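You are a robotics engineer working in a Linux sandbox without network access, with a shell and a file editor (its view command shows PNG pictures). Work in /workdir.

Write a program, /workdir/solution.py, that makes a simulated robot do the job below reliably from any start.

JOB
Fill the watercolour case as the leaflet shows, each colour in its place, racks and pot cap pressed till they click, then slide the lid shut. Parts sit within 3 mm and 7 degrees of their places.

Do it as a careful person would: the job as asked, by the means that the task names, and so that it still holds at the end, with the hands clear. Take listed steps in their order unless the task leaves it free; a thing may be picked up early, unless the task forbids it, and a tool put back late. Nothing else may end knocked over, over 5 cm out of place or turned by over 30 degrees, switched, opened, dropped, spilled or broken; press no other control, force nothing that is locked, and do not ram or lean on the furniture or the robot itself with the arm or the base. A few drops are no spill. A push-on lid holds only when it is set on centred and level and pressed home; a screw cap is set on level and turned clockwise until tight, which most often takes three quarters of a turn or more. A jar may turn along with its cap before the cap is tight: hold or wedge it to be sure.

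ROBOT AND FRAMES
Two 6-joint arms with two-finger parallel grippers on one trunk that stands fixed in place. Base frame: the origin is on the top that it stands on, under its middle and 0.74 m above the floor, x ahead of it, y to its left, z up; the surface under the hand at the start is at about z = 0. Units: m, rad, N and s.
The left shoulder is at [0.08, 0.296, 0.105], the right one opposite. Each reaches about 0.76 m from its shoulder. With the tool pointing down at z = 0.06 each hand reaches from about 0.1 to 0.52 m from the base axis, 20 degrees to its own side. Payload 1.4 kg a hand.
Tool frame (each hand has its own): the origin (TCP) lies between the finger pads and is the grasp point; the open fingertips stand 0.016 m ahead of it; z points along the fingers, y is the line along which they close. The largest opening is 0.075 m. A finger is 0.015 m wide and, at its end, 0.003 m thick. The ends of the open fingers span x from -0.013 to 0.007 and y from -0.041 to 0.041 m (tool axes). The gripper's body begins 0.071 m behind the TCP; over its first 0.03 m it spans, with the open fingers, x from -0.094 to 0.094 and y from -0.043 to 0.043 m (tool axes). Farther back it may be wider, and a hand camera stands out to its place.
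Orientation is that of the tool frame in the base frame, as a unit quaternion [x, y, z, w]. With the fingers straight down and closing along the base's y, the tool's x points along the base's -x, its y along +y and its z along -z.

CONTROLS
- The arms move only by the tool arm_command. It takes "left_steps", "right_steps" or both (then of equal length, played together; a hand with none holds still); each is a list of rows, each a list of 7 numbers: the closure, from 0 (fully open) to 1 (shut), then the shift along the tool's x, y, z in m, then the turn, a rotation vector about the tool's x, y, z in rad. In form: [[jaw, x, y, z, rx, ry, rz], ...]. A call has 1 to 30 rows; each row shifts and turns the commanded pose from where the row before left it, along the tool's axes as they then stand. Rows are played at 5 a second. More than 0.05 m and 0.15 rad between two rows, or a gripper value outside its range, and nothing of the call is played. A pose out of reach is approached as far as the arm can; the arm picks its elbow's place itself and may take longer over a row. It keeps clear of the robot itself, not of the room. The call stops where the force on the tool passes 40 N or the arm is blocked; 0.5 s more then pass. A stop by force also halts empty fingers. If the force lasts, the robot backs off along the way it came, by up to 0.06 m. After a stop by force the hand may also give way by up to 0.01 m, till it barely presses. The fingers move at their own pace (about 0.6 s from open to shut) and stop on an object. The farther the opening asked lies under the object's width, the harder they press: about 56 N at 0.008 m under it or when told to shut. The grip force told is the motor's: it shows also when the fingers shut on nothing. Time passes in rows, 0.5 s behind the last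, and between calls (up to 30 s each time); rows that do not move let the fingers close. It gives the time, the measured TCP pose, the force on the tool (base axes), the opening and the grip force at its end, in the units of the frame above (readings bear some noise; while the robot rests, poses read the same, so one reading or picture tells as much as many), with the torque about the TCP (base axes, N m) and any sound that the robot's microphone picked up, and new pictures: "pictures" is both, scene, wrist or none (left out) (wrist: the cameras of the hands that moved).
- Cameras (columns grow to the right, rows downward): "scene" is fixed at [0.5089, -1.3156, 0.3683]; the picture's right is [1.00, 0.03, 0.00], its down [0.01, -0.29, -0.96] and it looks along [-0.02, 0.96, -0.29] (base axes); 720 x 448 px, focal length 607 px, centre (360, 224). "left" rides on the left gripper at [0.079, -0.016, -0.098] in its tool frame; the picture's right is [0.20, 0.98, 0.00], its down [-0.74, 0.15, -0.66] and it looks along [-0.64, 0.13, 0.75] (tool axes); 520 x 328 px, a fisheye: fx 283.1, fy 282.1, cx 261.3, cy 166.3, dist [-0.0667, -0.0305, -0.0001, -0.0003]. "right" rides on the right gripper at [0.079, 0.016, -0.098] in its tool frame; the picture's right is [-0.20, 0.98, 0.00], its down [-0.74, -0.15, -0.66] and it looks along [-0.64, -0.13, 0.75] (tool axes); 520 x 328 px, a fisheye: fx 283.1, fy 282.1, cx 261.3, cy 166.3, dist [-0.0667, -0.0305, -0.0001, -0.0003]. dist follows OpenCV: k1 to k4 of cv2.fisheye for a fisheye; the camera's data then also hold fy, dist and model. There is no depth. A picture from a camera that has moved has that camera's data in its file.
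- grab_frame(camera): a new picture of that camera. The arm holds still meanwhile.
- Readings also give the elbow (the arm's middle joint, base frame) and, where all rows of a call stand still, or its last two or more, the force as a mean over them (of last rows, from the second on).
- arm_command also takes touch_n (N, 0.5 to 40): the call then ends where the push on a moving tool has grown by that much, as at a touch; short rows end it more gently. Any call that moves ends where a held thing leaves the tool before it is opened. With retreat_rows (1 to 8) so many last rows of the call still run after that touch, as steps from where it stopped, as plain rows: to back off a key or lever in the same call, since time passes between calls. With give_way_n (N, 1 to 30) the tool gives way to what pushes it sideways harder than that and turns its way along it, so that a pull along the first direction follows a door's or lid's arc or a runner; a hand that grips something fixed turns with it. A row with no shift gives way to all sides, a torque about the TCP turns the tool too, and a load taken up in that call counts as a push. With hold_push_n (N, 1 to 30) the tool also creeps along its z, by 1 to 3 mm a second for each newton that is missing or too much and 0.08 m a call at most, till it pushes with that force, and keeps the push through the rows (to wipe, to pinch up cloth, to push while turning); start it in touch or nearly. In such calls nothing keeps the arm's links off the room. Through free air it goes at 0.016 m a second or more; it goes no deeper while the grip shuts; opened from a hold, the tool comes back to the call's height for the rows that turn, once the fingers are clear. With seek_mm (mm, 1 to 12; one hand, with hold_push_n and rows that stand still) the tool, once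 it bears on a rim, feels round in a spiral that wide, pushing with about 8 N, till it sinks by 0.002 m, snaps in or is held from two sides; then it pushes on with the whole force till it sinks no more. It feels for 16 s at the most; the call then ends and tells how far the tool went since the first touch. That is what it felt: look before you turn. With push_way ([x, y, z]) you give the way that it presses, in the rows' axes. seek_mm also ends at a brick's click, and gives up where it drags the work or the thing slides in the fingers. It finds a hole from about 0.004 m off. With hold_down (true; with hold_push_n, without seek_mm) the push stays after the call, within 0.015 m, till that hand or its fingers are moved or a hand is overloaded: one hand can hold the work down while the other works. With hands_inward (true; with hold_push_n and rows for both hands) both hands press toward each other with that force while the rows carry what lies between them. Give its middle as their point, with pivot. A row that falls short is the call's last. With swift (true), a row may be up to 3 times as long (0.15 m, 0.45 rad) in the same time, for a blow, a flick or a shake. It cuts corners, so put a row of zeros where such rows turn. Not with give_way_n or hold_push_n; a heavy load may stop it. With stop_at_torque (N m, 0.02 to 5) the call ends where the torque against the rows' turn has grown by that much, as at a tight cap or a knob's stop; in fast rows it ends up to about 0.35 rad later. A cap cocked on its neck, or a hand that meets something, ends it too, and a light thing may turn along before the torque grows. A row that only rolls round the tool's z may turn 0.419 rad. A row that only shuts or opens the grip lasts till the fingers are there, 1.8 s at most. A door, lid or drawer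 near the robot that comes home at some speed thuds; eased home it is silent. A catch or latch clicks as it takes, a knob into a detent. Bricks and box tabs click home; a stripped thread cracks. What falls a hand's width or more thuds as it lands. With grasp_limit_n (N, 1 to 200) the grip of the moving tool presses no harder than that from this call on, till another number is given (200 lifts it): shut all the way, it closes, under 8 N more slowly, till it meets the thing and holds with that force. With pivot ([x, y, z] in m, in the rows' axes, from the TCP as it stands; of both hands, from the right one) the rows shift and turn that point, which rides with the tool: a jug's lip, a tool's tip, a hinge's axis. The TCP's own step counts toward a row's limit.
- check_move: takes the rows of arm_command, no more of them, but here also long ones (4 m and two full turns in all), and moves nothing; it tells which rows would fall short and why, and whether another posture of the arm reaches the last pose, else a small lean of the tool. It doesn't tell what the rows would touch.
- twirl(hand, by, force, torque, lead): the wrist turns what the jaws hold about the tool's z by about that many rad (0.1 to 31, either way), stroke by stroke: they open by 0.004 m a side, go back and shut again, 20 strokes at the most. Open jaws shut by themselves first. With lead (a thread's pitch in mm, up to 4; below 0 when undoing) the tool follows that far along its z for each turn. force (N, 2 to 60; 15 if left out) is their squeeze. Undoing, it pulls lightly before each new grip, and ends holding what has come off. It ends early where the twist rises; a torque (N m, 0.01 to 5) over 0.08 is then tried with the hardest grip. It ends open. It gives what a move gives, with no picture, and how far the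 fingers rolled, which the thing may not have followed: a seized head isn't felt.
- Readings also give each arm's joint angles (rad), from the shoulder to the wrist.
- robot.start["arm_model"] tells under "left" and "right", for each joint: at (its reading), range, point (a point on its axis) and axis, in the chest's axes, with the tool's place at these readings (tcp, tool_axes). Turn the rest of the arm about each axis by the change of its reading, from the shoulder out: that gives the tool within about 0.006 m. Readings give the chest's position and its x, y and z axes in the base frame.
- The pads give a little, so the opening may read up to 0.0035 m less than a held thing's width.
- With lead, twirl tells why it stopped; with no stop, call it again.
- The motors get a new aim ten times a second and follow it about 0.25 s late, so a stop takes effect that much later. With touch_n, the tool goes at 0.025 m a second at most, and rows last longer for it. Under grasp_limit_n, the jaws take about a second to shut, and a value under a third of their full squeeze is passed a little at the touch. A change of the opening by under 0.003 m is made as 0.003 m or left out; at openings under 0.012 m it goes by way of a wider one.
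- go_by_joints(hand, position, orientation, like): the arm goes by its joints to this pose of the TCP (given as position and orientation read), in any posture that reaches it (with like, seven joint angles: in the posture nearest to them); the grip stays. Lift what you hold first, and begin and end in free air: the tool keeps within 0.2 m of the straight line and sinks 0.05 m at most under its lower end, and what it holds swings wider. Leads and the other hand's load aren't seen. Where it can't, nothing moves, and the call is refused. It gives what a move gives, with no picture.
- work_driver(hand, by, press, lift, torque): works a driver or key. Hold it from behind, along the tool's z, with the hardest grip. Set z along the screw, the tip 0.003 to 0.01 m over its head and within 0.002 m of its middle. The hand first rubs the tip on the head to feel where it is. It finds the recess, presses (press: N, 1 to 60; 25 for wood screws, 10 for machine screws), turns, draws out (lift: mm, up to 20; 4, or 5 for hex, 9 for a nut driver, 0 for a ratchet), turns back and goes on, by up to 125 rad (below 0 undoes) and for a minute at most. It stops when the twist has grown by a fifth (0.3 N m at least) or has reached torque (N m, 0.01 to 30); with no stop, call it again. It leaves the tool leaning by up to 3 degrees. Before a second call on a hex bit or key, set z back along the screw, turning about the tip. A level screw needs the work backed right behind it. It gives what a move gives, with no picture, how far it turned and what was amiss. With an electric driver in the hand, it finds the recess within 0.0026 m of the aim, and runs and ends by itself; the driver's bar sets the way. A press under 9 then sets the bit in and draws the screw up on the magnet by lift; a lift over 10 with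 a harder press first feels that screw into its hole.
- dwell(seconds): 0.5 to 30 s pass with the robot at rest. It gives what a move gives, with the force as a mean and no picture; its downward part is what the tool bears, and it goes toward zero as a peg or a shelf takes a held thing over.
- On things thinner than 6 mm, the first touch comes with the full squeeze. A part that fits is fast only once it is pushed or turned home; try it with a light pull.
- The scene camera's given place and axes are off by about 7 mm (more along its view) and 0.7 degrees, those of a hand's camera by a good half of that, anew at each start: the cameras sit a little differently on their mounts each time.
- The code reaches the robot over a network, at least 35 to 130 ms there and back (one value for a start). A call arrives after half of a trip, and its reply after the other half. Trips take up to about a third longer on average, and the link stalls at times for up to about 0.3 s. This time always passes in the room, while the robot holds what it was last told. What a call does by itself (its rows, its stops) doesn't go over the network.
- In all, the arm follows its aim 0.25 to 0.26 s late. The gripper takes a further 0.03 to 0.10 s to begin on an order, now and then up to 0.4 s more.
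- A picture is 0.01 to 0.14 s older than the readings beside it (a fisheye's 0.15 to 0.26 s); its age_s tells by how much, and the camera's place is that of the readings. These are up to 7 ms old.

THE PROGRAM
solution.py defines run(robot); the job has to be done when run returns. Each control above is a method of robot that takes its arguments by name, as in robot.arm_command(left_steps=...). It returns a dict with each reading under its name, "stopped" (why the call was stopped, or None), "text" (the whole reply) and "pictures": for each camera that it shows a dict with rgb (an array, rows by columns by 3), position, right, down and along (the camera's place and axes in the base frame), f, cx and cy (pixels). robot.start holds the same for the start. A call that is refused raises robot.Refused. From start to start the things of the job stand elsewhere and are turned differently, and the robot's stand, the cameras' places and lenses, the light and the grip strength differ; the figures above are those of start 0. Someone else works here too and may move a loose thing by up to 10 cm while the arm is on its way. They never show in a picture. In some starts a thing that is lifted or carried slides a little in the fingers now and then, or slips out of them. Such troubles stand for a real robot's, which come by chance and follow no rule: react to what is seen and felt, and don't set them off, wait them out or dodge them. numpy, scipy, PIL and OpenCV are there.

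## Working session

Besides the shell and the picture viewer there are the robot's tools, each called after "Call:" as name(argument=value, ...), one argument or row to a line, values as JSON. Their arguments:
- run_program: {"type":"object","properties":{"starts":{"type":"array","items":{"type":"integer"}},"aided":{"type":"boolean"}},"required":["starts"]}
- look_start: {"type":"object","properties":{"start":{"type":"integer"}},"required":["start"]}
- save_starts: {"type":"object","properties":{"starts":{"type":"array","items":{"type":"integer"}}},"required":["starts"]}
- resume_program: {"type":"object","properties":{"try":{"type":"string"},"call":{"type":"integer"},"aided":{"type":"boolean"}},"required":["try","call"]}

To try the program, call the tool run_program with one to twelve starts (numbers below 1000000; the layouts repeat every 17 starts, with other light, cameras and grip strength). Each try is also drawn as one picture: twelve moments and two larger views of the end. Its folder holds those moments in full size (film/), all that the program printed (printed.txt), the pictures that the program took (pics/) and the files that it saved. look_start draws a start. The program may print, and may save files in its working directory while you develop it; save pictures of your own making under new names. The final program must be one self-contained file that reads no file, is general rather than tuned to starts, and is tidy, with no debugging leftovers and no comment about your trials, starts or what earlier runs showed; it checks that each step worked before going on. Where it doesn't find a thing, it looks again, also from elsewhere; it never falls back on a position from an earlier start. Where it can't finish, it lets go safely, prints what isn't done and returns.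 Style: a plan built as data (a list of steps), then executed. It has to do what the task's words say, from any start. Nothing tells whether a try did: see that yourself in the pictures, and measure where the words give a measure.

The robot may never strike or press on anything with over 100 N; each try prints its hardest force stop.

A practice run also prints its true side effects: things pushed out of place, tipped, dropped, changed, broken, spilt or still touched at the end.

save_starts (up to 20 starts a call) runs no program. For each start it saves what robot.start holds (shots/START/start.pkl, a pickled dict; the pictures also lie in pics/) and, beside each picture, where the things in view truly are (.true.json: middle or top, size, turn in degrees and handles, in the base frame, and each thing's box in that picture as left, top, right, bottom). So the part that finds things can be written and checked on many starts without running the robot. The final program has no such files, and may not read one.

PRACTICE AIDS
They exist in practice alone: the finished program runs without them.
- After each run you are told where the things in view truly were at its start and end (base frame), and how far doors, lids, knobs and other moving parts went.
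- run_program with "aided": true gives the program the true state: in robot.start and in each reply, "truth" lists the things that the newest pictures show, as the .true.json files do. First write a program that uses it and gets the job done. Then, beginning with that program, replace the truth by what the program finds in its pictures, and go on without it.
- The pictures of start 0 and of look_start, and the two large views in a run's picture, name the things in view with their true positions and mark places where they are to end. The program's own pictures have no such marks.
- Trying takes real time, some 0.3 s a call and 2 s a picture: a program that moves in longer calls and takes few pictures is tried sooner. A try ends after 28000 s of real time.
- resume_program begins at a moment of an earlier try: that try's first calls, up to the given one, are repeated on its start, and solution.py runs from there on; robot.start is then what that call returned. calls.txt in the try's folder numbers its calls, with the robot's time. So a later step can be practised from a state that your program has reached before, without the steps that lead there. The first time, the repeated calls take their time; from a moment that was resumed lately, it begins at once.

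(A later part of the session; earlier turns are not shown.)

```bash
cd /workdir && cat dl.py && cat > t107.py <<'E'
from dl import *
for ck in sys.argv[2:]:
    n,w=loadck(sys.argv[1],ck)
    room=w.room
    print(ck,n)
    for p in room.parts:
        if p.seat is None and p.kind is PAN_KIND:
            print(p.colour,np.round(p.middle,3),'yaw %.0f tilt %.0f'%(yaw_of(p.T)/DEG,tilt_of(p.T)/DEG),round(p.score,2),p.drags,'rem %.1f'%remoteness(room,w.hands,p.kind,p.T))
E
python3 t107.py 062_start61 s1 s13 t3 t5 t6 t7
```

```text
# load a checkpoint offline
from vw import *
import lib,types
def loadck(run,name):
    class U(pickle.Unpickler):
        def persistent_load(s,n): return None if n=='SPY' else getattr(lib,n)
    return U(open(rundir(run)+'/ck_%s.pkl'%name,'rb')).load()[1]
def mm(x): return '[%.1f %.1f %.1f | %.1f %.1f %.1f]'%(*(x[:3]/MM),*(x[3:]/DEG))
lib.note=lambda *a:print(*[mm(x) if isinstance(x,np.ndarray) and x.shape==(6,) else x for x in a])Traceback (most recent call last):
  File "/workdir/t107.py", line 3, in <module>
    n,w=loadck(sys.argv[1],ck)
    ^^^
TypeError: cannot unpack non-iterable Worker object
```

```bash
cd /workdir && cat src/g_room.py src/h_survey.py
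```

```text
# ---------------------------------------------------------------- the room and ways through it

WALL = 0.17
SLATS = [((13, y - 4, 0), (113, y + 4, 14)) for y in (75, -75)]
BRUSH_RESTS = [((-57, y - 3, 0), (-39, y + 3, 13.5)) for y in (55, -48)]
PRONGS = [((x - 2, y - 3, 0), (x + 2, y + 3, 20)) for x in (-55, -41) for y in (55, -48)]
FORKS = [((x - 3, -7.5, 0), (x + 3, 7.5, 34)) for x in (-110, 26.5)]
UPRIGHT, FOLDED, TUCKED = np.array([[0, -0.15, 1.7, 1.3, 0, 0], [0, -0.75, 2.15, 1.2, 0, 0], [0, -0.72, 1.2, 1.4, 0, 0]])
HEADROOM = 0.02


def posture(reach, height, tilt):
    """The angles that hold the tool so far out and up, tilted outward by so many degrees."""
    return inverse(0.105 * UP, shift(reach, 0, height) @ rot_y(-tilt * DEG) @ DOWN)


def moved(arm, q, way):
    """Angles near q that shift the tool by about a way."""
    J = jacobian(arm.root, q, forward(arm.root, q)[:3, 3]) * np.array([1, 1, 1, 0.15, 0.15, 0.15])[:, None]
    q = q + J.T @ np.linalg.solve(J @ J.T + 0.0005 * np.eye(6), np.r_[way, 0, 0, 0])
    return np.clip(q, JOINT_LOW + arm.bend(q) + 0.02, JOINT_HIGH + arm.bend(q) - 0.02)


class Room:
    """What is known to stand where, and how clear of it an arm stays."""

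    def __init__(self, arms, bench):
        self.arms, self.bench = arms, bench
        self.leaflet, self.leaflet_doubt = bench, (0.035, 0.15)
        self.wall = WALL - 0.02     # till the bench has been measured
        self.boards, self.case, self.parts = [], None, []
        self.mishaps = []       # the tool's poses at troubles, to be shunned
        self.phantoms = []      # the kinds and places of parts that a close look didn't find
        self.random = np.random.default_rng(0)

    def other(self, arm):
        return self.arms[1 - self.arms.index(arm)]

    def look(self, arm):
        return arm.look(np.vstack([MAST_BALLS, arm_balls(arm.root, arm.q)[0], self.other(arm).balls()]))

    def put_case(self, T):
        self.case.T = level(T)
        for part in self.parts:
            if part.seat is not None:
                part.T = self.case.T @ part.seat

    def missing(self, kind):
        return kind.count - sum(part.kind is kind for part in self.parts)

    def vacant(self, part):
        return not any(part.overlaps(other) for other in self.parts if other.kind is not LID_KIND)

    def name_paints(self):
        for pan, name in match_paints(self.parts)[0].items():
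            pan.colour = name

    def behind_walls(self, points, eye):
        return behind(apply(inv(self.case.T), points), apply(inv(self.case.T), eye), CASE_WALLS[:4])

    def ground(self, points, soft=0.001, grow=0.0):
        """The height of the table or board under points."""
        half = MM * np.array(BOARD_SIZE) + grow
        beside = [box_distance(apply(inv(board.T), points)[..., :2], -half, half) for board in self.boards]
        return MM * BOARD_HEIGHT * ramp(np.min(beside, 0), soft, -soft)

    def furniture(self):
        """The boards and the case as boxes: a pose, and a low and a high corner in mm."""
        if self.case is None:
            return [(self.bench, (-600, -750, 0), (0, 750, CASE_HEIGHT))]
        return ([(board.T, *board.kind.boxes[0]) for board in self.boards]
                + [(self.boards[1].T, *box) for box in SLATS + BRUSH_RESTS]
                + [(self.case.T, *box) for box in CASE_WALLS + FORKS])

    def boxes(self, skip=()):
        prongs = [(board.T, *box) for board in self.boards[1:] for box in PRONGS]
        return self.furniture() + prongs + [(part.T, *box) for part in self.parts if part not in skip for box in part.kind.boxes]

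    def support(self, points, grow):
        """The height of what lies under points, loose parts aside, with each thing grown a little."""
        heights = np.zeros(len(points))
        for T, low, high in self.furniture() + [(part.T, *part.kind.boxes[0]) for part in self.parts if part.seat is not None]:
            over = box_distance(apply(inv(T), points)[:, :2], MM * np.array(low[:2]), MM * np.array(high[:2])) < grow
            heights[over] = np.maximum(heights[over], T[2, 3] + MM * high[2])
        return heights

    def settled(self, kind, T, grow=0.0):
        """The pose in which a part comes to rest if let down from the level pose T."""
        points = apply(T, kind.surface)
        points = points[points[:, 2] < points[:, 2].min() + 0.0008]
        support = self.support(points, grow)
        middle, slope = apply(T, kind.middle), np.zeros(2)
        for step in (0.07, 0.012, 0.002):
            slopes = slope + step * np.c_[(*combinations(around(6, 1), around(6, 1)),)]
            lifts = (support - points[:, 2] - slopes @ (points - middle)[:, :2].T).max(1)
            best = (lifts + 0.0005 * norm(slopes)).argmin()
            slope = slopes[best]
        return pose(middle + lifts[best] * UP) @ rot((slope[1], -slope[0], 0)) @ pose(-middle) @ T

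    def low_gap(self, balls, boxes):
        """The gap between balls and the table with these boxes on it, as far as it is small."""
        gaps = balls[..., 2] - balls[..., 3]
        low = gaps < MM * CASE_HEIGHT + 2 * HEADROOM
        near, least = balls[low], gaps[low]
        for T, *corners in boxes if len(near) else ():
            corners = MM * np.array(corners)
            centre, size = apply(T, corners.mean(0)), norm(corners[1] - corners[0]) / 2 + 2 * HEADROOM
            close = norm(near[:, :2] - centre[:2]) - near[:, 3] < size
            gap = box_distance(apply(inv(T), near[close, :3]), *corners) - near[close, 3]
            least[close] = np.minimum(least[close], gap)
        gaps[low] = least
        return gaps.min(-1)

    def plan_gap(self, poses, outline, boxes):
        """Seen from above, how far an outline at each pose stays from boxes, the robot, the leaflet and the table's edge."""
        depth, width = np.array(self.leaflet_doubt) / MM
        boxes = boxes + [(pose(arm.root), *upright(*FOOT / MM)) for arm in self.arms] + [(np.eye(4), *upright(70, 70, 0))]
        boxes.append((self.leaflet, (-depth, -LEAFLET_WIDTH - width, 0), (300, LEAFLET_WIDTH + width, 0)))
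        gaps, size = np.full(len(poses), 2 * HEADROOM), norm(outline).max() + 2 * HEADROOM
        for T, low, high, sign in [(*box, 1) for box in boxes] + [(self.bench, (-570, -700), (WALL / MM, 700), -1)]:
            def gap(points):
                return sign * box_distance(points[..., :2], MM * np.array(low[:2]), MM * np.array(high[:2]))
            near = (gaps > -0.03) & (gap(apply(inv(T), poses[:, :3, 3])) < size)
            gaps[near] = np.minimum(gaps[near], gap(apply(inv(T) @ poses[near], outline)).min(-1))
        return gaps

    def high_gap(self, balls):
        """The gap between balls and the leaflet, the wall and the camera mast."""
        x, y, z = np.moveaxis(apply(inv(self.leaflet), balls[..., :3]), -1, 0)
        (back, top), (depth, width) = MM * np.array(LEAFLET_TOP), self.leaflet_doubt
        leaflet = np.max([(z * back - x * top) / np.hypot(back, top) - depth, np.abs(y) - MM * LEAFLET_WIDTH - width, z - top - depth], 0)
        wall = self.wall - apply(inv(self.bench), balls[..., :3])[..., 0]
        return np.minimum((np.minimum(leaflet, wall) - balls[..., 3]).min(-1), ball_gap(balls, MAST_BALLS))

    def clearance(self, arm, q, gap, load=None, boxes=None, planning=False):
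        """How clear of everything an arm is at each of the angles q, with load as balls in the tool frame."""
        upper, fore, tool = arm_balls(arm.root, q)
        balls = hand_balls(arm.side, gap) if load is None else np.vstack([load, hand_balls(arm.side, gap)])
        hand = placed(tool, balls)
        whole = np.concatenate([hand[..., ::2, :], hand[..., -1:, :], fore, upper[..., 3:, :]], -2)
        other = self.other(arm)
        other = other.outline(self.parked(other) if planning else other.q)
        return np.min([self.low_gap(np.concatenate([hand, fore[..., -2:, :]], -2), self.boxes([arm.held]) if boxes is None else boxes),
                       self.high_gap(whole), ball_gap(whole, other) - 0.025,
                       2 * arm.self_gap(q, gap), 0.7 * arm.slack(q)], 0)

    def way_out(self, arm, q, length):
        """The shift of the tool, upward or aslant, that gets an arm clearest from some angles."""
        ways = length * unit(UP + np.vstack([0 * UP, *apply(rot_z(np.arange(8) * np.pi / 4), np.outer((0.5, 1.2), (1, 0, 0)))]))
        paths = np.array([np.linspace(q, moved(arm, q, way), 7) for way in ways])
        gaps = np.minimum(self.clearance(arm, paths, arm.gap, arm.load), np.linspace(0.004, 0.03, 7))
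        return ways[(gaps.mean(1) + 0.008 * ways[:, 2] / length).argmax()]

    def route(self, arm, goal):
        """Angles that lead to goal with headroom, which is less only near the ends; short steps where it is small."""
        start, random = arm.q, self.random
        gap = max(arm.gap, arm.opening)
        boxes = self.boxes([arm.held]) + [(self.bench, (-600, -750, 0), (0, 750, CASE_HEIGHT - 15))]    # the case may be anywhere

        def paced(vias):
            path = [start, *vias, goal]
            legs = [np.linspace(a, b, 3 + int(40 * np.abs(a - b) @ (0.7, 0.6, 0.5, 0.3, 0.3, 0.15))) for a, b in zip(path, path[1:])]
            q = np.vstack(legs)
            if arm.slack(q).min() < min(0.01, arm.slack(start)):
                return None
            gaps = self.clearance(arm, q, gap, arm.load, boxes)
            needed = [gaps[end] - 0.002 + 0.03 * np.abs(q - q[end]).max(1) for end in (0, -1)]
            if np.any(gaps < np.minimum(np.min(needed, 0), HEADROOM)):
                return None
            poses = forward(arm.root, q)
            steps = between(poses[:-1], poses[1:])
            lengths = np.max([norm(steps[:, :3]), 0.3 * norm(steps[:, 3:]), 0.3 * np.abs(np.diff(q, axis=0)).max(1)], 0)
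            rows = np.r_[0, np.cumsum(lengths / np.clip(0.8 * gaps[1:], 0.01, 0.037))]
            return np.transpose([np.interp(np.linspace(0, rows[-1], int(rows[-1]) + 2)[1:], rows, angles) for angles in q.T])

        def folded(q, like):
            return np.r_[q[0], like[1:5], q[5]]

        tries = [[]]
        for way in [height * UP for height in (0.02, 0.045, 0.08, 0.13)] + [self.way_out(arm, start, 0.05)]:
            a, b = moved(arm, start, way), moved(arm, goal, way)
            tries += [[a], [b], [a, b]]
        ends = [(start, goal), [moved(arm, q, self.way_out(arm, q, 0.06)) for q in (start, goal)]]
        for like in (posture(0.3, 0.17, 8), posture(0.17, 0.16, 5), FOLDED, TUCKED):
            for first, last in ends:
                a, b = folded(first, like), folded(last, like)
                tries += [[first, *vias, last] for vias in ([a], [b], [a, b])]
        for count in [1] * 30 + [2] * 120 + [3] * 60:
            yaws = np.sort(random.uniform(min(start[0], goal[0]) - 0.6, max(start[0], goal[0]) + 0.6, count))
            first, last = ends[random.integers(2)]
            tries.append([first, *(np.r_[yaw, random.choice([FOLDED, TUCKED, posture(random.uniform(0.16, 0.4), 0.17, 8)])[1:5],
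                                         random.choice([start[5], goal[5], random.uniform(-2, 2)])]
                                   for yaw in yaws[::1 if goal[0] > start[0] else -1]), last])
        for vias in tries:
            if (path := paced(vias)) is not None:
                return path
        raise Trouble(f"the {arm.name} arm has no free way")

    def travel(self, arm, goal, **options):
        arm.sync()
        arm.follow(self.route(arm, goal), **options)

    def parked(self, arm):
        """The angles that turn an arm away from the other one, folded over its base if there is little room."""
        yaws = np.outer(arm.side * np.array([1.5, 1.8, 2.1, 2.4, 1.1, 0.7, 0.3, 0, -0.4, -0.8]), np.eye(6)[0])
        goals = np.vstack([UPRIGHT + yaws[:5], TUCKED + yaws])
        return goals[np.argmax([min(self.high_gap(arm.outline(q)), 4 * HEADROOM) for q in goals])]


# ---------------------------------------------------------------- looking over the bench

VIEWPOINTS = np.array([posture(*place) + (yaw * DEG, 0, 0, 0, 0, roll * DEG)
                       for place in ((0.16, 0.16, 5), (0.28, 0.17, 8), (0.40, 0.17, 12), (0.48, 0.17, 27), (0.55, 0.15, 38))
                       for yaw in range(-140, 141, 10) for roll in (0, 80, -80)])


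def scan(room, arm, points, least, gaps=None):
    """Take pictures until one more would show fewer than least points that need it."""
    choices = VIEWPOINTS + room.random.uniform(-1, 1, VIEWPOINTS.shape) * (0.08, 0, 0, 0, 0.12, 0.15)
    choices = choices[room.clearance(arm, choices, FULL_GAP, arm.load) > HEADROOM]
    shown = []
    for arm.probe.T in forward(arm.root, choices) @ arm.mount:
        rays = arm.probe.eye - points
        shown.append(arm.probe.sees(arm.probe.project(points)) * ramp(norm(rays), 0.46, 0.38) * ramp(unit(rays)[:, 2], 0.55, 0.68))
    need, shown, chosen, views = np.ones(len(points)), np.array(shown), [], []
    while np.minimum(shown, need).sum(1).max() >= least:
        best = np.minimum(shown, need).sum(1).argmax()
        chosen.append(best)
        need, shown[best] = np.maximum(need - 0.75 * shown[best], 0), 0
    while chosen:
        chosen.sort(key=lambda k: np.abs((choices[k] - arm.q) * (2, 1, 1, 1, 1, 0.7)).max())
        arm.opening = gaps[len(views) % len(gaps)] if gaps else arm.opening
        try:
            way = room.route(arm, choices[chosen.pop(0)])
        except Trouble:
            continue
        arm.follow(way, still=2)
        views.append(room.look(arm))
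    return views


def bench_points(room):
    """Points all over the part of the table where things may lie."""
    x, y = combinations(np.arange(-0.54, 0.05, 0.03), np.arange(-0.51, 0.52, 0.03))
    points = apply(room.bench, np.c_[x, y, 0.01 + 0 * x])[(x < 0) | (np.abs(y) > 0.22)]
    reach = np.min([norm(points[:, :2] - arm.root[:2]) for arm in room.arms], 0)
    return points[(reach > 0.06) & (reach < 0.8) & (norm(points[:, :2]) > 0.07)]


def showing(views, point, least=0.0):
    """The views that show a point, the best first."""
    return sorted((view for view in views if worth(view, point) > least), key=lambda view: -worth(view, point))


def calibrate(room, views):
    """Work out the arms' errors and where the boards, the case and the leaflet stand."""
    calibration = Calibration(room.arms)
    room.boards = [Part(BOARD_KIND, room.bench @ place) for place in BOARD_PLACES]

    def refine(landmarks, *passes):
        for coarse in passes:
            for view in views:
                view.arm.locate(view)
                for landmark in landmarks:
                    calibration.sight(view, landmark, coarse)
            calibration.solve(5)
        for view in views:
            view.arm.locate(view)
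            view.arm.mask(view)

    for arm in room.arms:
        own = [view for view in views if view.arm is arm]
        if own:
            arm.gain = grey_gain(np.vstack([view.rgb for view in own]), np.vstack([~view.blocked for view in own]))
        for view in own[:6]:
            arm.locate(view)
            calibration.sight(view, None)
            calibration.solve(1)
    refine([])
    near, far = sorted(room.boards, key=lambda board: -sum(worth(view, board.middle) for view in views))
    case = Part(CASE_KIND, room.bench @ shift(-0.25))
    for thing, reach, turn in ((near, 0.1, 5), (case, 0.25, 90), (far, 0.12, 5)):
        thing.T = find_box(views, room.bench, thing.kind, thing.T, reach, turn)
        if thing.T is None:
            raise Trouble(f"the {thing.kind.name} was not found")
        calibration.add(thing, (0.04, 0.04, 0.1) if thing is near else (0.02, 0.02, 0.1))
        refine(calibration.landmarks, True, True)
    room.case = case
    case.T = calibration.guesses[1] = open_end(case.T, views)
    refine(calibration.landmarks, False, False)
    T = find_leaflet(views, room.bench)
    if T is not None:
        room.leaflet, room.leaflet_doubt = T, (0.005, 0.005)
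        room.bench, room.wall = T @ shift(y=(inv(T) @ room.bench)[1, 3]), WALL


def open_end(T, views):
    """Of a pose of the case and the same turned end for end, the one that fits the pictures."""
    def agreement(T):
        fits = [fit(view, case_wire, T, (0.003,) * 3 + (0.01,) * 3) for view in showing(views, T[:3, 3])[:5]]
        return sum(found.score * found.count for found in fits)
    return max(T, T @ rot_z(np.pi), key=agreement)


def relocate(room, thing, views):
    """The pose of the case or of a board that may have been moved."""
    kind = thing.kind
    T = find_box(views, room.bench, kind, thing.T, *(0.2, 90) if kind is CASE_KIND else (0.1, 25))
    if T is None:
        raise Trouble(f"the {kind.name} was not found")
    for wire, doubt, reaches in ((kind.outline, 0.01, (24, 14, 8, 5)), (kind.wire, 0.003, (6, 4, 2.5))):
        for view in showing(views, T[:3, 3])[:4][::-1]:
            found = fit(view, wire, T, (doubt, doubt, 0.002, 0.01, 0.01, 6 * doubt), reaches)
            note("relocate %.2f n %d" % (found.score, found.count), between(T, found.T))
            if found.score > 0.4:
                T = level(found.T)
        if kind is CASE_KIND and wire is kind.outline:
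            T = open_end(T, views)
    return T
```

```bash
cd /workdir && sed -i 's/n,w=loadck(sys.argv\[1\],ck)/w=loadck(sys.argv[1],ck);n=""/' t107.py && python3 t107.py 062_start61 s1 s13 t3 t5 t6 t7; cat src/f_parts.py
```

```text
s1 
red [ 0.101 -0.075  0.013] yaw 1 tilt 0 0.81 0 rem 1.0
teal [ 0.135 -0.228  0.007] yaw 119 tilt 14 0.78 0 rem 1.9
yellow [ 0.117 -0.163  0.013] yaw 171 tilt 0 0.73 0 rem 1.8
blue [ 0.201 -0.104  0.013] yaw 55 tilt 0 0.72 0 rem 0.0
purple [-0.025 -0.172  0.007] yaw 42 tilt 0 0.71 0 rem 1.4
orange [ 0.379 -0.048  0.013] yaw 47 tilt 0 0.67 0 rem 0.0
green [ 0.156 -0.018  0.013] yaw 129 tilt 0 0.66 0 rem 0.1
black [ 0.277 -0.177  0.013] yaw 134 tilt 0 0.61 0 rem 0.0
pink [ 0.335 -0.011  0.013] yaw 102 tilt 0 0.61 0 rem 0.0
brown [ 0.085 -0.645  0.007] yaw 127 tilt 0 0.54 0 rem 0.0
s13 
brown [ 0.085 -0.645  0.007] yaw 127 tilt 0 0.54 0 rem 0.0
black [ 0.283 -0.175  0.013] yaw 135 tilt 1 0.7 0 rem 0.0
t3 
brown [ 0.49  -0.317  0.017] yaw 154 tilt 8 0.65 0 rem 0.0
black [ 0.282 -0.174  0.013] yaw 135 tilt 0 0.6 0 rem 0.0
t5 
black [ 0.281 -0.176  0.013] yaw 137 tilt 0 0.66 0 rem 0.0
brown [ 0.485 -0.315  0.018] yaw 167 tilt 36 0.54 0 rem 0.0
t6 
black [ 0.281 -0.175  0.013] yaw 135 tilt 1 0.7 0 rem 0.0
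brown [ 0.378 -0.495  0.025] yaw 146 tilt 13 0.53 0 rem 0.0
t7 
brown [ 0.378 -0.495  0.025] yaw 146 tilt 13 0.53 0 rem 0.0
black [ 0.281 -0.174  0.013] yaw 134 tilt 1 0.6 0 rem 0.0


# ---------------------------------------------------------------- the parts and how to find them

# Tones on a scale on which the table has TABLE_TONE.
TABLE_TONE = 12
PAINTS = {"yellow": (17.3, 16, 8.1), "orange": (17.1, 12.1, 7.2), "red": (14.7, 8.2, 8.4), "pink": (17.1, 13, 15),
          "purple": (11.5, 8.9, 13.2), "blue": (8, 9.8, 15.4), "teal": (7.8, 13.8, 14.5), "green": (8.6, 13.1, 8.3),
          "brown": (11.4, 9.4, 8.1), "black": (8.6, 8.5, 8.5)}
TOP_TONES = {"pan": (15.5, 15.3, 15.5), "rack": (13.9, 13.8, 14.1), "well": (13.2, 13.1, 13.2), "pot": (11.9, 12, 12.3),
             "cap": (7.5, 9.6, 13.8), "brush": (13, 8.3, 8.5)}


def unlike(tone, colour):
    """The squared distance of a tone from a colour, in units of what shade, which deepens it, and glare do to it."""
    seen, wanted = np.log(tone), np.log(colour)
    light = seen.mean(-1) - wanted.mean()
    hue = wanted - wanted.mean()
    off = seen - wanted - light[..., None]
    deeper = off @ unit(hue)
    return (((light + 0.05) / np.where(light < -0.05, 0.2, 0.14)) ** 2 + (norm(off) ** 2 - deeper ** 2) / 0.03 ** 2
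            + ((deeper + 0.6 * norm(hue) * light) / (0.025 + 0.2 * norm(hue))) ** 2)


def match_paints(parts):
    """All different paints for the loose pans whose paint was seen, and how unlike these are in all."""
    pans = [part for part in parts if part.paints and part.seat is None]
    names = [name for name in PAINTS if not any(part.colour == name for part in parts if part.seat is not None)]
    costs = np.reshape([np.minimum(unlike(pan.paints, PAINTS[name]), 60).mean() for pan in pans for name in names], (len(pans), len(names)))
    rows, columns = linear_sum_assignment(costs)
    return {pans[row]: names[column] for row, column in zip(rows, columns)}, costs[rows, columns].sum()


def upright(x, y, z):
    return (-x, -y, 0), (x, y, z)


class Kind:
    """A sort of part: its wire, its boxes in mm, the turns that leave it the same and the ways it can lie."""

    def __init__(self, name, count, wire, boxes, symmetry, turns=(), patch=None, propped=0, weight=0.0, outline=None, warmth=0):
        self.name, self.count, self.wire, self.boxes, self.symmetry = name, count, wire, boxes, symmetry
        self.patch = patch          # where its paint shows, in mm: half length, half width, height
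        self.propped = propped      # how high over the board it is laid out
        self.weight = weight        # in N, where it matters
        self.outline, self.warmth = outline, warmth     # a large thing's wire against the table, and the sign of its colour
        self.round = len(symmetry) > 2 and symmetry[1, 2, 2] == 1
        low, high = MM * np.array(boxes[0])
        self.middle, self.half = (low + high) / 2, (high - low) / 2
        self.corners = MM * np.vstack([box_corners(*box) for box in boxes])
        self.surface = np.c_[(*combinations(*(np.linspace(a, b, np.clip(int((b - a) / 0.001), 2, 45)) for a, b in zip(low, high))),)]
        self.surface = self.surface[box_distance(self.surface, low, high) > -1e-6]
        if self.round:
            self.surface = self.surface[norm(self.surface[:, :2]) <= high[0]]
        self.rim = np.vstack([ring(high[0] / MM, z, ANY) if self.round else loop(rectangle(*high[:2] / MM, z), ANY, 5)
                              for z in (low[2] / MM, high[2] / MM)])[:, :3]
        self.rests = [shift(z=-apply(turn @ pose(-self.middle), self.corners)[:, 2].min()) @ turn @ pose(-self.middle)
                      for turn in (np.eye(4), *turns)]
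        radius = self.half.min()
        centres = combinations(*(np.linspace(a + radius, b - radius, 1 + int(np.ceil((b - a - 2 * radius) / 0.03 - 1e-6)))
                                 for a, b in zip(low, high)))
        self.balls = np.c_[(*centres, np.full(len(centres[0]), radius))]

    def upper_wire(self, eye, up=UP):
        """The wire without the low edges of a tall part, which a seat may hide."""
        wire = self.wire(eye, up)
        return wire[wire[:, 2] > self.middle[2] + 0.002] if self.half[2] > 0.006 and up[2] > 0.7 else wire


HALF_TURN, ALL_ROUND = np.array([0, np.pi]), np.arange(24) * 15 * DEG
ON_SIDE, ON_END, OVER = rot_y(np.pi / 2), rot_x(np.pi / 2), rot_y(np.pi)
PAN_KIND = Kind("pan", 10, pan_wire, [upright(10, 15, 14)], rot_z(HALF_TURN), (ON_SIDE, ON_END, OVER), (6, 10, 13))
RACK_KIND = Kind("rack", 2, rack_wire, [upright(*RACK)], rot_z(HALF_TURN))
WELL_KIND = Kind("well", 2, well_wire, [upright(16, 16, 17)], rot_z(ALL_ROUND), (ON_SIDE,))
POT_KIND = Kind("pot", 1, pot_wire, [upright(19, 19, 24)], rot_z(ALL_ROUND), (ON_SIDE,))
CAP_KIND = Kind("cap", 1, cap_wire, [upright(CAP[0], *CAP)], rot_z(ALL_ROUND), (), (11, 11, 10))
BRUSH_KIND = Kind("brush", 1, brush_wire, [((-80, -4.5, -4.5), (80, 4.5, 4.5))], rot_x(ALL_ROUND), (), (35, 1, 3), 7.5)
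LID_KIND = Kind("lid", 1, lid_wire, [upright(*LID), upright(*HANDLE)], rot_z(HALF_TURN), propped=7, weight=1.8)
CASE_KIND = Kind("case", 1, case_wire, [upright(CASE_LENGTH, CASE_WIDTH, CASE_HEIGHT)], rot_z([0]), outline=case_outline, warmth=1)
BOARD_KIND = Kind("board", 2, board_wire, [upright(*BOARD_SIZE, BOARD_HEIGHT)], rot_z([0]), outline=board_outline, warmth=-1)
LARGE_KINDS, CLICKING_KINDS = (LID_KIND, CASE_KIND, BOARD_KIND), (RACK_KIND, CAP_KIND)
KINDS = (LID_KIND, RACK_KIND, BRUSH_KIND, CAP_KIND, WELL_KIND, POT_KIND, PAN_KIND)


@dataclass(eq=False)
class Part:
    kind: Kind
    T: np.ndarray
    score: float = 0.0
    tone: np.ndarray = None     # of its upper face, when it was found
    paints: list = field(default_factory=list)      # the tones that a pan's paint was seen in
    colour: str = None          # of that paint
    seat: np.ndarray = None     # its pose in the case, once it is there
    drags: int = 0              # how often it has been dragged

    @property
    def middle(self):
        return apply(self.T, self.kind.middle)

    def covers(self, other, margin=0.0):
        """Whether the middle of another thing lies within this one's outline."""
        return box_distance(apply(inv(self.T), other.middle)[:2], -self.kind.half[:2], self.kind.half[:2]) < margin

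    def overlaps(self, other):
        return any(box_distance(apply(inv(a.T), b.middle) - a.kind.middle, -a.kind.half, a.kind.half) < 0.9 * b.kind.half[:2].min()
                   for a, b in ((self, other), (other, self)))


def paint_at(view, kind, T):
    """The tone of a part's paint if it lies at T, or None where that doesn't show."""
    if kind.patch is None:
        return None
    if kind is not BRUSH_KIND and apply(inv(T), view.eye)[2] < MM * kind.patch[2] + 0.2 * norm(view.eye - T[:3, 3]):
        return None
    x, y = combinations(np.linspace(-1, 1, 5), np.linspace(-1, 1, 5))
    pixels = view.project(apply(T, MM * np.c_[x, y, 1 + 0 * x] * kind.patch))
    shown = view.sees(pixels)
    return np.median(sample(view.tone, pixels[shown]), 0) if shown.sum() > 5 else None


class Mosaic:
    """Several views merged into a plan of the edges that lie at a height over the ground."""
    STEP, WAYS = 0.0015, 12

    def __init__(self, views, ground, low, high, height):
        x, y = np.meshgrid(*(np.arange(a, b, self.STEP) for a, b in zip(low, high)))
        self.points = np.dstack([x, y, ground(np.dstack([x, y, 0 * x]), 0.01) + height])
        edges, self.seen = np.zeros(x.shape + (2,), np.float32), np.zeros(x.shape, np.float32)
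        for view in views:
            rows, columns = np.nonzero(worth(view, self.points[::8, ::8]) > 0.01)
            if len(rows) == 0:
                continue
            window = tuple(slice(max(0, 8 * i.min() - 8), 8 * i.max() + 8) for i in (rows, columns))
            weight = cv2.erode(np.float32(worth(view, self.points[window])), np.ones((3, 3)))
            plan = sample(view.tone, view.project(self.points[window]))
            gx, gy = (cv2.Sobel(plan, cv2.CV_32F, *order, scale=1 / 8) for order in ((1, 0), (0, 1)))
            tensor = np.dstack([(gx * gx - gy * gy).mean(2), 2 * (gx * gy).mean(2), (gx * gx + gy * gy).mean(2)])
            tensor = cv2.GaussianBlur(tensor, (0, 0), 0.9)
            edges[window] += tensor[..., :2] * (weight / (tensor[..., 2] + 0.16 ** 2))[..., None]
            self.seen[window] += weight
        edges /= self.seen[..., None] + 0.01
        angles = 2 * np.pi * np.arange(self.WAYS) / self.WAYS
        self.maps = [np.pad(edges @ np.float32([-np.cos(a), -np.sin(a)]), 100) for a in angles]

    def peaks(self, wire, period):
        """The level poses that best fit a wire seen from above, the best first."""
        wire = wire[np.linspace(0, len(wire) - 1, min(len(wire), 56)).astype(int)]
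        height, width = self.seen.shape
        best, turn = np.full((height, width), -1, np.float32), np.zeros((height, width))
        for yaw in np.arange(0, period + 1e-6, np.clip(0.003 / norm(wire[:, :2]).max(), 0.035, 0.17)):
            spots = np.round(apply(rot_z(yaw), wire[:, :3]) / self.STEP).astype(int) + 100
            ways = np.round((np.arctan2(wire[:, 4], wire[:, 3]) + yaw) * self.WAYS / np.pi).astype(int) % self.WAYS
            total = np.zeros((height, width), np.float32)
            for (u, v, _), way in zip(spots, ways):
                total += self.maps[way][v:v + height, u:u + width]
            turn[total > best] = yaw
            np.maximum(best, total, out=best)
        best /= len(wire)
        rows, columns = np.nonzero((best == cv2.dilate(best, np.ones((9, 9)))) & (best > 0.17))
        found = sorted(zip(best[rows, columns], rows, columns), reverse=True)[:80]
        return [pose(self.points[r, c]) @ rot_z(turn[r, c]) for _, r, c in found]
```

```bash
cd /workdir && cat vw.py t103.py; sed -n 1,140p src/b_vision.py
```

```text
# vw.py RUN [-s scale] [-c cols] [-z half] [-n] calls... : logged views with overlays -> pics/a.png
from dbg import *
KN={k.name:k for k in KINDS}
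def rundir(r): return r if '/' in str(r) else sorted(glob.glob('/workdir/runs/%s*'%r))[0]
def views_of(r):
    L=pickle.load(open(rundir(r)+'/log.pkl','rb'));out={}
    for e in L['views']:
        v=View(dict(rgb=e['rgb'] if e['rgb'].ndim==3 else cv2.imdecode(e['rgb'],1),f=e['focal'][0],fy=e['focal'][1],cx=e['centre'][0],cy=e['centre'][1],dist=e['dist'],position=e['T'][:3,3],right=e['T'][:3,0],down=e['T'][:3,1],along=e['T'][:3,2]))
        v.balance(e['gain']);v.blocked=np.unpackbits(e['blocked'])[:v.blocked.size].reshape(v.blocked.shape)>0;v.tool,v.gap,v.e=e['tool'],e['gap'],e;out[e['call']]=v
    return out,L['log']
def crop(im,v,p,half,sc):
    u,r=(v.project(p)*sc).astype(int);h=int(half*sc);u=np.clip(u,h,im.shape[1]-h);r=np.clip(r,min(h,im.shape[0]//2),im.shape[0]-min(h,im.shape[0]//2))
    return im[max(r-h,0):r+h,u-h:u+h]
if __name__=='__main__':
    import argparse
    ap=argparse.ArgumentParser();ap.add_argument('run');ap.add_argument('calls',nargs='*',type=int);ap.add_argument('-s',type=float,default=1);ap.add_argument('-c',type=int,default=2);ap.add_argument('-z',type=int,default=0);ap.add_argument('-n',action='store_true')
    a=ap.parse_intermixed_args();V,_=views_of(a.run);print(list(V));ims=[]
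    for c in a.calls or V:
        v=V[c];im=canvas(v,a.s,.8)
        if not a.n:
            for k,T,col in v.e['parts']:
                if k!=v.e['held'] or norm(T[:3,3]-(v.tool@v.e['hold'])[:3,3])>.2: overlay(im,v,KN[k].wire,T,a.s)
            if v.e['held']: overlay(im,v,KN[v.e['held']].wire,v.tool@v.e['hold'],a.s,(255,0,255))
            overlay(im,v,case_wire,v.e['case'],a.s,(0,255,255))
        if a.z: im=crop(im,v,apply(v.tool,(0,0,.016)),a.z,a.s).copy()
        cv2.putText(im,str(c),(4,16),0,.55,(0,255,255),2);ims.append(im)
    sheet(ims,a.c)
# t103.py run:call:x,y,z(case mm) ... crops without overlays
from vw import *
import os
ims=[];half=int(os.environ.get('H',45));sc=int(os.environ.get('S',4))
for a in sys.argv[1:]:
    r,c,p=a.split(':');V,_=views_of(r);c=min(V,key=lambda k:abs(k-int(c)));v=V[c];im=canvas(v,sc,.8)
    im=crop(im,v,apply(v.e['case'],MM*np.array(eval(p))),half,sc).copy();cv2.putText(im,r[-2:]+':%d'%c,(4,16),0,.55,(0,255,255),2);ims.append(im)
sheet(ims,int(os.environ.get('C',4)))
# ---------------------------------------------------------------- pictures

class View:
    """A picture, its lens, the camera's pose T and the pixels that show nothing of use."""

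    def __init__(self, picture):
        self.rgb = np.asarray(picture["rgb"])
        self.focal = np.array([picture["f"], picture.get("fy", picture["f"])])
        self.centre = np.array([picture["cx"], picture["cy"]])
        self.dist = picture.get("dist")
        axes = np.array([picture["right"], picture["down"], picture["along"]]).T
        self.T = pose(picture["position"], Rotation.from_matrix(axes).as_matrix())
        rows, columns = np.indices(self.rgb.shape[:2])
        self.off_lens = np.zeros(self.rgb.shape[:2], bool)
        if self.dist is not None:
            self.off_lens = np.hypot(columns - self.centre[0], rows - self.centre[1]) > 0.88 * self.focal[0]
        self.blocked = self.off_lens.copy()
        self.gain = np.ones(3, np.float32)
        self._tone = None

    @property
    def eye(self):
        return self.T[:3, 3]

    @property
    def tone(self):
        """The white-balanced picture on a square-root scale, on which grain is about even."""
        if self._tone is None:
            smooth = cv2.GaussianBlur(self.rgb.astype(np.float32), (0, 0), 0.6)
            self._tone = np.sqrt(smooth * self.gain + 4)
        return self._tone

    def balance(self, gain):
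        self.gain, self._tone = np.float32(gain), None

    def project(self, points):
        local = (points - self.T[:3, 3]) @ self.T[:3, :3]
        if self.dist is None:
            return local[..., :2] / np.maximum(local[..., 2:], 1e-3) * self.focal + self.centre
        radius = np.hypot(local[..., 0], local[..., 1]) + 1e-12
        angle = np.arctan2(radius, local[..., 2])
        bent = np.minimum(angle, 1.2) ** 2
        bent = angle * np.polyval([*self.dist[::-1], 1], bent)
        return local[..., :2] * (bent / radius)[..., None] * self.focal + self.centre

    def sees(self, pixels, blocked=None):
        blocked = self.blocked if blocked is None else blocked
        u, v = np.round(pixels[..., 0]).astype(int), np.round(pixels[..., 1]).astype(int)
        height, width = blocked.shape
        inside = (u > 1) & (u < width - 2) & (v > 1) & (v < height - 2)
        return inside & ~blocked[np.clip(v, 0, height - 1), np.clip(u, 0, width - 1)]

    def cover(self, hulls, margin=2):
        """The pixels covered by convex bodies, each given by its corners."""
        mask = np.zeros(self.blocked.shape, np.uint8)
        for corners in hulls:
            points = (corners[:, None] + np.linspace(0, 1, 5)[:, None, None, None]
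                      * (corners[None] - corners[:, None])).reshape(-1, 3)
            points = points[unit(points - self.eye) @ self.T[:3, 2] > 0.2]
            if len(points) > 2:
                cv2.fillConvexPoly(mask, cv2.convexHull(np.int32(self.project(points) + 0.5)), 1)
        return cv2.dilate(mask, np.ones((2 * margin + 1,) * 2, np.uint8)) > 0

    def without(self, hulls):
        """The same view with these convex bodies in the way."""
        view = copy(self)
        view._tone, view.blocked = self.tone, self.blocked | self.cover(hulls, 1)
        return view

    def cover_balls(self, balls):
        mask = np.zeros(self.blocked.shape, np.uint8)
        rays = balls[:, :3] - self.eye
        for ball, ray, pixel in zip(balls, rays, self.project(balls[:, :3])):
            if unit(ray) @ self.T[:3, 2] > 0.3:
                radius = int(1.25 * self.focal[0] * ball[3] / norm(ray)) + 3
                cv2.circle(mask, (int(pixel[0]), int(pixel[1])), radius, 1, -1)
        return mask > 0


def sample(image, pixels, how=cv2.INTER_LINEAR):
    grid = np.float32(pixels if pixels.ndim == 3 else pixels[None])
    values = cv2.remap(image, grid[..., 0], grid[..., 1], how, borderMode=cv2.BORDER_REPLICATE)
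    return values if pixels.ndim == 3 else values[0]


def warmth(tone):
    """Log of red over blue: above zero on wood, below it on the boards."""
    return 2 * np.log(tone[..., 0] / tone[..., 2])


def likeness(tone, colour):
    """From 0 to 1, how much pixels look like a colour, lit or in shadow."""
    ratio = 2 * np.log(tone / colour)
    light, vivid = ratio.mean(-1), np.std(2 * np.log(colour))
    return np.exp(-ratio.var(-1) / (2 * (0.12 + 0.35 * vivid) ** 2) - light ** 2 / (2 * (0.55 + 2.5 * vivid + 0.5 * (light < 0)) ** 2))


# ---------------------------------------------------------------- wire models
# A wire is an array of rows (point, tangent, look). Seen from outside, the face that an edge
# bounds lies to the left of its tangent, and the look tells how that face shows against the rest.

ANY, BRIGHT, DARK, LINE, PAINTED, ON_WHITE, WARM, COOL = range(8)


def edge(a, b, look=ANY, step=4.0):
    """Samples along a straight edge given in mm."""
    a, b = np.array(a, float), np.array(b, float)
    count = max(2, int(round(norm(b - a) / step)))
    along = (np.arange(count)[:, None] + 0.5) / count
    return np.c_[MM * (a + along * (b - a)), np.tile(unit(b - a), (count, 1)), np.full(count, look)]


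def loop(corners, look, step=4.0):
    return np.vstack([edge(a, b, look, step) for a, b in zip(corners, np.roll(corners, -1, 0))])


def rectangle(half_x, half_y, z, x=0.0, y=0.0):
    return np.array([[x + i * half_x, y + j * half_y, z] for i, j in ((1, -1), (1, 1), (-1, 1), (-1, -1))])


def ring(radius, z, look, x=0.0, y=0.0, count=32):
    c, s = np.cos(np.arange(count) * 2 * np.pi / count), np.sin(np.arange(count) * 2 * np.pi / count)
    return np.c_[MM * (x + radius * c), MM * (y + radius * s), np.full(count, MM * z), -s, c, 0 * c, np.full(count, look)]


def facing(wire, eye, slant=0.0):
    """Which samples of a level, anticlockwise outline lie on sides that the eye sees, at least at a slant."""
    return (np.cross(wire[:, 3:6], UP) * unit(eye - wire[:, :3])).sum(1) > slant


def silhouette(half_x, half_y, low, high, eye, look, step):
    """The level edges that outline an upright box: low on the near sides, high on the far ones."""
    wire = loop(rectangle(half_x, half_y, high), look, step)
    wire[facing(wire, eye), 2] = MM * low
    return wire


def behind(points, eye, boxes):
    """Which points are hidden from the eye by any of the boxes (low, high; mm)."""
    way = eye - points
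```

```bash
cd /workdir && cat > t108.py <<'E'
# t108.py RUN from to x,y,z(base m): crops of all logged views that show the point
from vw import *
import os
half=int(os.environ.get('H',40));sc=int(os.environ.get('S',2));V,_=views_of(sys.argv[1]);ims=[]
for a in sys.argv[4:]:
  p=np.array(eval(a))
  for c,v in V.items():
    if int(sys.argv[2])<=c<=int(sys.argv[3]):
        px=v.project(p)
        if 0<px[0]<520 and 0<px[1]<328 and (p-v.eye)@v.T[:3,2]>0 and norm(p-v.eye)<float(os.environ.get('D',.5)):
            im=canvas(v,sc,.8)
            if os.environ.get('M'): im[cv2.resize(np.uint8(v.blocked),None,fx=sc,fy=sc,interpolation=0)>0]//=2
            cv2.circle(im,tuple(int(x) for x in px*sc),2,(255,0,255),-1)
            im=crop(im,v,p,half,sc).copy();cv2.putText(im,'%d w%.2f'%(c,worth(v,p)),(4,16),0,.5,(0,255,255),2);ims.append(im)
print(len(ims));sheet(ims[:int(os.environ.get('N',18))],int(os.environ.get('C',6)))
E
grep -n "def worth" -A10 src/*.py; M=1 python3 t108.py 062_start61 387 621 0.125,-0.348,0.007
```

```text
src/c_scene.py:20:def worth(view, points):
src/c_scene.py-21-    """From 0 to 1, how good a look a view has at points."""
src/c_scene.py-22-    rays = view.eye - points
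src/c_scene.py-23-    return view.sees(view.project(points)) * ramp(norm(rays), 0.6, 0.25) * ramp(unit(rays)[..., 2], 0.4, 0.95) ** 2
src/c_scene.py-24-
src/c_scene.py-25-
src/c_scene.py-26-def best_place(score_of, T, xs, ys, degrees):
src/c_scene.py-27-    """Of the shifts and turns of T, the pose that scores best, and its score."""
src/c_scene.py-28-    poses = T @ flat(*combinations(xs, ys, np.multiply(degrees, DEG)))
src/c_scene.py-29-    scores = np.concatenate([score_of(poses[first:first + 4000]) for first in range(0, len(poses), 4000)])
src/c_scene.py-30-    return poses[scores.argmax()], scores.max()
46
```

View /workdir/pics/a.png

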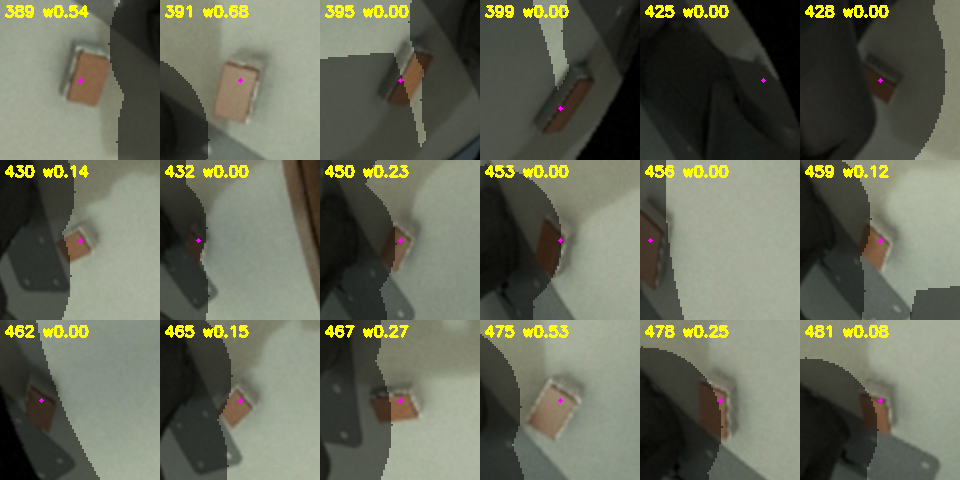

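```bash
cd /workdir && cat > t109.py <<'E'
# t109.py RUN ck kind x,y from to : how the finder scores the part at a place
from dl import *
w=loadck(sys.argv[1],sys.argv[2]);room=w.room;kind=KN[sys.argv[3]];p=np.array(eval(sys.argv[4])+(0.007,))
V,_=views_of(sys.argv[1])
room.parts=[q for q in room.parts if q.seat is not None or q.kind is not kind or q.score>0.66]
for rng in sys.argv[5:]:
    a,b=map(int,rng.split('-'));views=[v for c,v in V.items() if a<=c<=b]
    plan_at=cache(lambda h:Mosaic(views,room.ground,p[:2]-.1,p[:2]+.1,h))
    for rest in kind.rests:
        C=candidates(room,views,kind,rest,plan_at)
        for k,T in enumerate(C):
            if norm(apply(T,kind.middle)[:2]-p[:2])<.015:
                part=resting_part(room,kind,T,views);print(rng,'rest',np.round(rest[2,:3]),'rank',k,'score %.2f merit %.2f'%(part.score,merit(room,part)),part.tone if part.tone is None else np.round(part.tone,1),[None if (t:=top_tone(v,kind,part.T)) is None else np.round(t,1).tolist() for v in best_views(views,kind,part.T)]);break
E
python3 t109.py 062_start61 t1 pan 0.125,-0.348 387-391 407-462 463-487
```

```text
387-391 rest [0. 0. 1.] rank 0 score 0.61 merit 0.61 [11.1  9.5  8.8] [[11.300000190734863, 10.100000381469727, 9.699999809265137], [10.899999618530273, 8.899999618530273, 7.900000095367432]]
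387-391 rest [-1.  0.  0.] rank 32 score 0.37 merit -0.25 [11.1  9.5  8.8] [[11.300000190734863, 10.0, 9.600000381469727], [10.899999618530273, 8.899999618530273, 8.0]]
387-391 rest [0. 1. 0.] rank 26 score 0.26 merit -0.31 [11.1  9.6  8.9] [[11.5, 11.600000381469727, 11.600000381469727], [11.100000381469727, 9.0, 8.100000381469727]]
387-391 rest [-0.  0. -1.] rank 0 score 0.49 merit -0.12 [11.1  9.5  8.8] [[11.300000190734863, 10.100000381469727, 9.699999809265137], [10.899999618530273, 8.899999618530273, 8.0]]
407-462 rest [0. 0. 1.] rank 0 score 0.65 merit 0.65 [10.4  8.5  7.6] [[10.5, 8.600000381469727, 7.599999904632568], None, [10.300000190734863, 8.5, 7.5]]
407-462 rest [-1.  0.  0.] rank 0 score 0.32 merit 0.32 [11.1 11.1 11.2] [[11.100000381469727, 11.100000381469727, 11.100000381469727], [11.100000381469727, 11.199999809265137, 11.300000190734863], [11.699999809265137, 11.699999809265137, 11.800000190734863]]
407-462 rest [-0.  0. -1.] rank 0 score 0.44 merit -0.65 [10.4  8.6  7.7] [[10.600000381469727, 9.0, 8.199999809265137], [10.399999618530273, 8.600000381469727, 7.699999809265137], None]
463-487 rest [0. 0. 1.] rank 0 score 0.47 merit 0.46 [11.6 10.3  9.9] [[11.600000381469727, 10.300000190734863, 9.899999618530273]]
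463-487 rest [-1.  0.  0.] rank 2 score 0.32 merit 0.32 [11.4 11.4 11.4] [[11.5, 10.899999618530273, 11.0], [10.0, 8.5, 7.699999809265137], [10.899999618530273, 10.199999809265137, 9.899999618530273]]
463-487 rest [0. 1. 0.] rank 10 score 0.37 merit 0.15 [11.8 10.6 10.1] [[11.600000381469727, 10.5, 10.0], [11.800000190734863, 11.699999809265137, 11.800000190734863], [10.399999618530273, 8.899999618530273, 8.100000381469727]]
463-487 rest [-0.  0. -1.] rank 0 score 0.49 merit 0.26 [11.7 10.5 10. ] [[11.699999809265137, 10.5, 10.0]]
```

```bash
cd /workdir && W=230 ./nn.sh 062_start56 610 760 | grep -v "^[0-9]* case \|settle\|miss" | sed 's/np.float64//g'; python3 t104.py 062_start56 1 1477 cap | awk 'NR==1||$0!=p{print} {p=$0}' | head -5; cat t104.py
```

```text
611 held ['0.70', '0.70', '0.70'] 69 [-1.2 -0.4 -0.1 | 0.4 -0.4 0.0] gap 30.4
611 sweeps [9.2 9.6]
612 down [-1.3 0.3 -1.2 | 0.1 0.6 0.3] T(-4.5 1.4 6.1 y-90 t1)
614 open T(-1.8 0.2 4.1 y87 t18)
620 SITS well [0.95, 0.95] [ 0.7 -0.2 -0.8] T(-0.4 -1.5 0.1 y89 t0)
620 STEP outer well s16 668s
620 == slide case right 41
625 gap 9.9 53.5 [ 0.7 -0.4 -0. ]
628 slid [-8.7 26.2 3.2 | 5.2 0.5 6.7] [ 0.5 -0.5 -1.3]
632 == slide case right 71
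638 gap 9.9 52.8 [ 1.5 -0.7 -0.4]
641 slid [3.5 -10.7 3.5 | -2.4 -1.6 -1.7] [-6.8  7.  -1.6]
645 == slide board right 14
657 gap 0.0 40.4 [-5.7  4.9 -1.9]
657 TROUBLE outer well the board was not gripped t4 766s
674 search 8 views; found [('lid', (0.94)), ('brush', (0.75)), ('well', (0.8)), ('pot', (0.66))] 18
674 STEP outer well None
674 == slide board right 14
679 gap 17.9 53.0 [-0.3  2.3 -2.2]
680 slid [-5.5 0.6 -2.5 | 0.6 0.8 -0.9] [ 5.4 -2.4 -0.7]
698 search 7 views; found [('lid', (0.92)), ('brush', (0.65)), ('well', (0.87))] 18
698 BOARD [-95.8 77.4 0.0 | 0.0 0.0 8.6]
698 == outer well right False cost 0.5 r 0.59 tilt 30>30 w 32 c 0.0
701 spot well None ['0.87'] [1.8 -1.5 0.4 | -0.2 -0.3 0.2] tilt 1
703 feel: seen -0.3 felt [1.5 1.5] [-0.3 -1.   6.6] step 14 depth 8
704 spot well None ['0.60'] [-2.1 0.5 -0.4 | -0.2 -0.2 0.1] tilt 1
706 gap 31.0 15.6 [ 3.7 -0.2  0.1]
710 held ['0.16', '0.24', '0.38'] 60 [7.9 -0.5 -11.7 | -1.3 2.1 0.8] gap 31.0
712 put [2.1 0.0 1.5 | -0.3 -0.7 0.0]
716 spot well None ['0.82'] [15.1 -4.3 -1.6 | -0.3 -0.2 -0.0] tilt 0
716 == outer well right True cost 0.0 r 0.32 tilt 8>8 w 32 c 0.0
719 spot well None ['0.91'] [-0.7 -0.2 -0.9 | -0.2 -0.2 -0.0] tilt 1
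721 feel: seen -2.5 felt [0.5 0.5] [ 0.2 -0.2  9.7] step 14 depth 8
722 spot well None ['0.74'] [-0.4 0.8 -0.2 | -0.0 0.2 -0.2] tilt 1
724 gap 30.7 16.0 [ 1.4  0.3 -0.2]
728 held ['0.65', '0.65', '0.65'] 71 [-1.2 -0.2 0.7 | 0.3 1.5 -0.0] gap 30.7
728 sweeps [0.1 4.9]
729 down [-3.3 1.8 -1.2 | 0.2 0.6 -0.5] T(2.3 -1.6 6.1 y-81 t2)
731 open T(-0.0 0.3 0.1 y-81 t0)
737 SITS well [0.94, 0.93] [-0.3 -0.2 -0.1] T(-0.0 0.3 0.1 y-81 t0)
737 STEP pot s17 857s
737 == pot right False cost 1.1 r 0.62 tilt 45>45 w 38 c 0.0
740 spot pot None ['0.33'] [-3.0 -11.0 1.7 | -0.1 -0.1 0.0] tilt 0
740 TROUBLE pot the pot is not where it was t5 865s
1 grab_frame []
2 go_by_joints []
3 go_by_joints []
4 go_by_joints []
5 arm_command []
import pickle,sys,glob,numpy as np
run=sys.argv[1]; a,b=int(sys.argv[2]),int(sys.argv[3]); names=sys.argv[4].split(',')
L=pickle.load(open(glob.glob('runs/%s*/log.pkl'%run)[0],'rb'))['log']
for c,n,k,r in L:
    if a<=c<=b and r.get('truth'):
        print(c,n,[(t['name'][:12],np.round(np.array(t['centre'])*1000,1).tolist(),t['yaw'],t['tilt']) for t in r['truth'] if any(x in t['name'] for x in names)])Traceback (most recent call last):
  File "/workdir/t104.py", line 6, in <module>
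    print(c,n,[(t['name'][:12],np.round(np.array(t['centre'])*1000,1).tolist(),t['yaw'],t['tilt']) for t in r['truth'] if any(x in t['name'] for x in names)])
    ~~~~~^^^^^^^^^^^^^^^^^^^^^^^^^^^^^^^^^^^^^^^^^^^^^^^^^^^^^^^^^^^^^^^^^^^^^^^^^^^^^^^^^^^^^^^^^^^^^^^^^^^^^^^^^^^^^^^^^^^^^^^^^^^^^^^^^^^^^^^^^^^^^^^^^^^^^
BrokenPipeError: [Errno 32] Broken pipe
```

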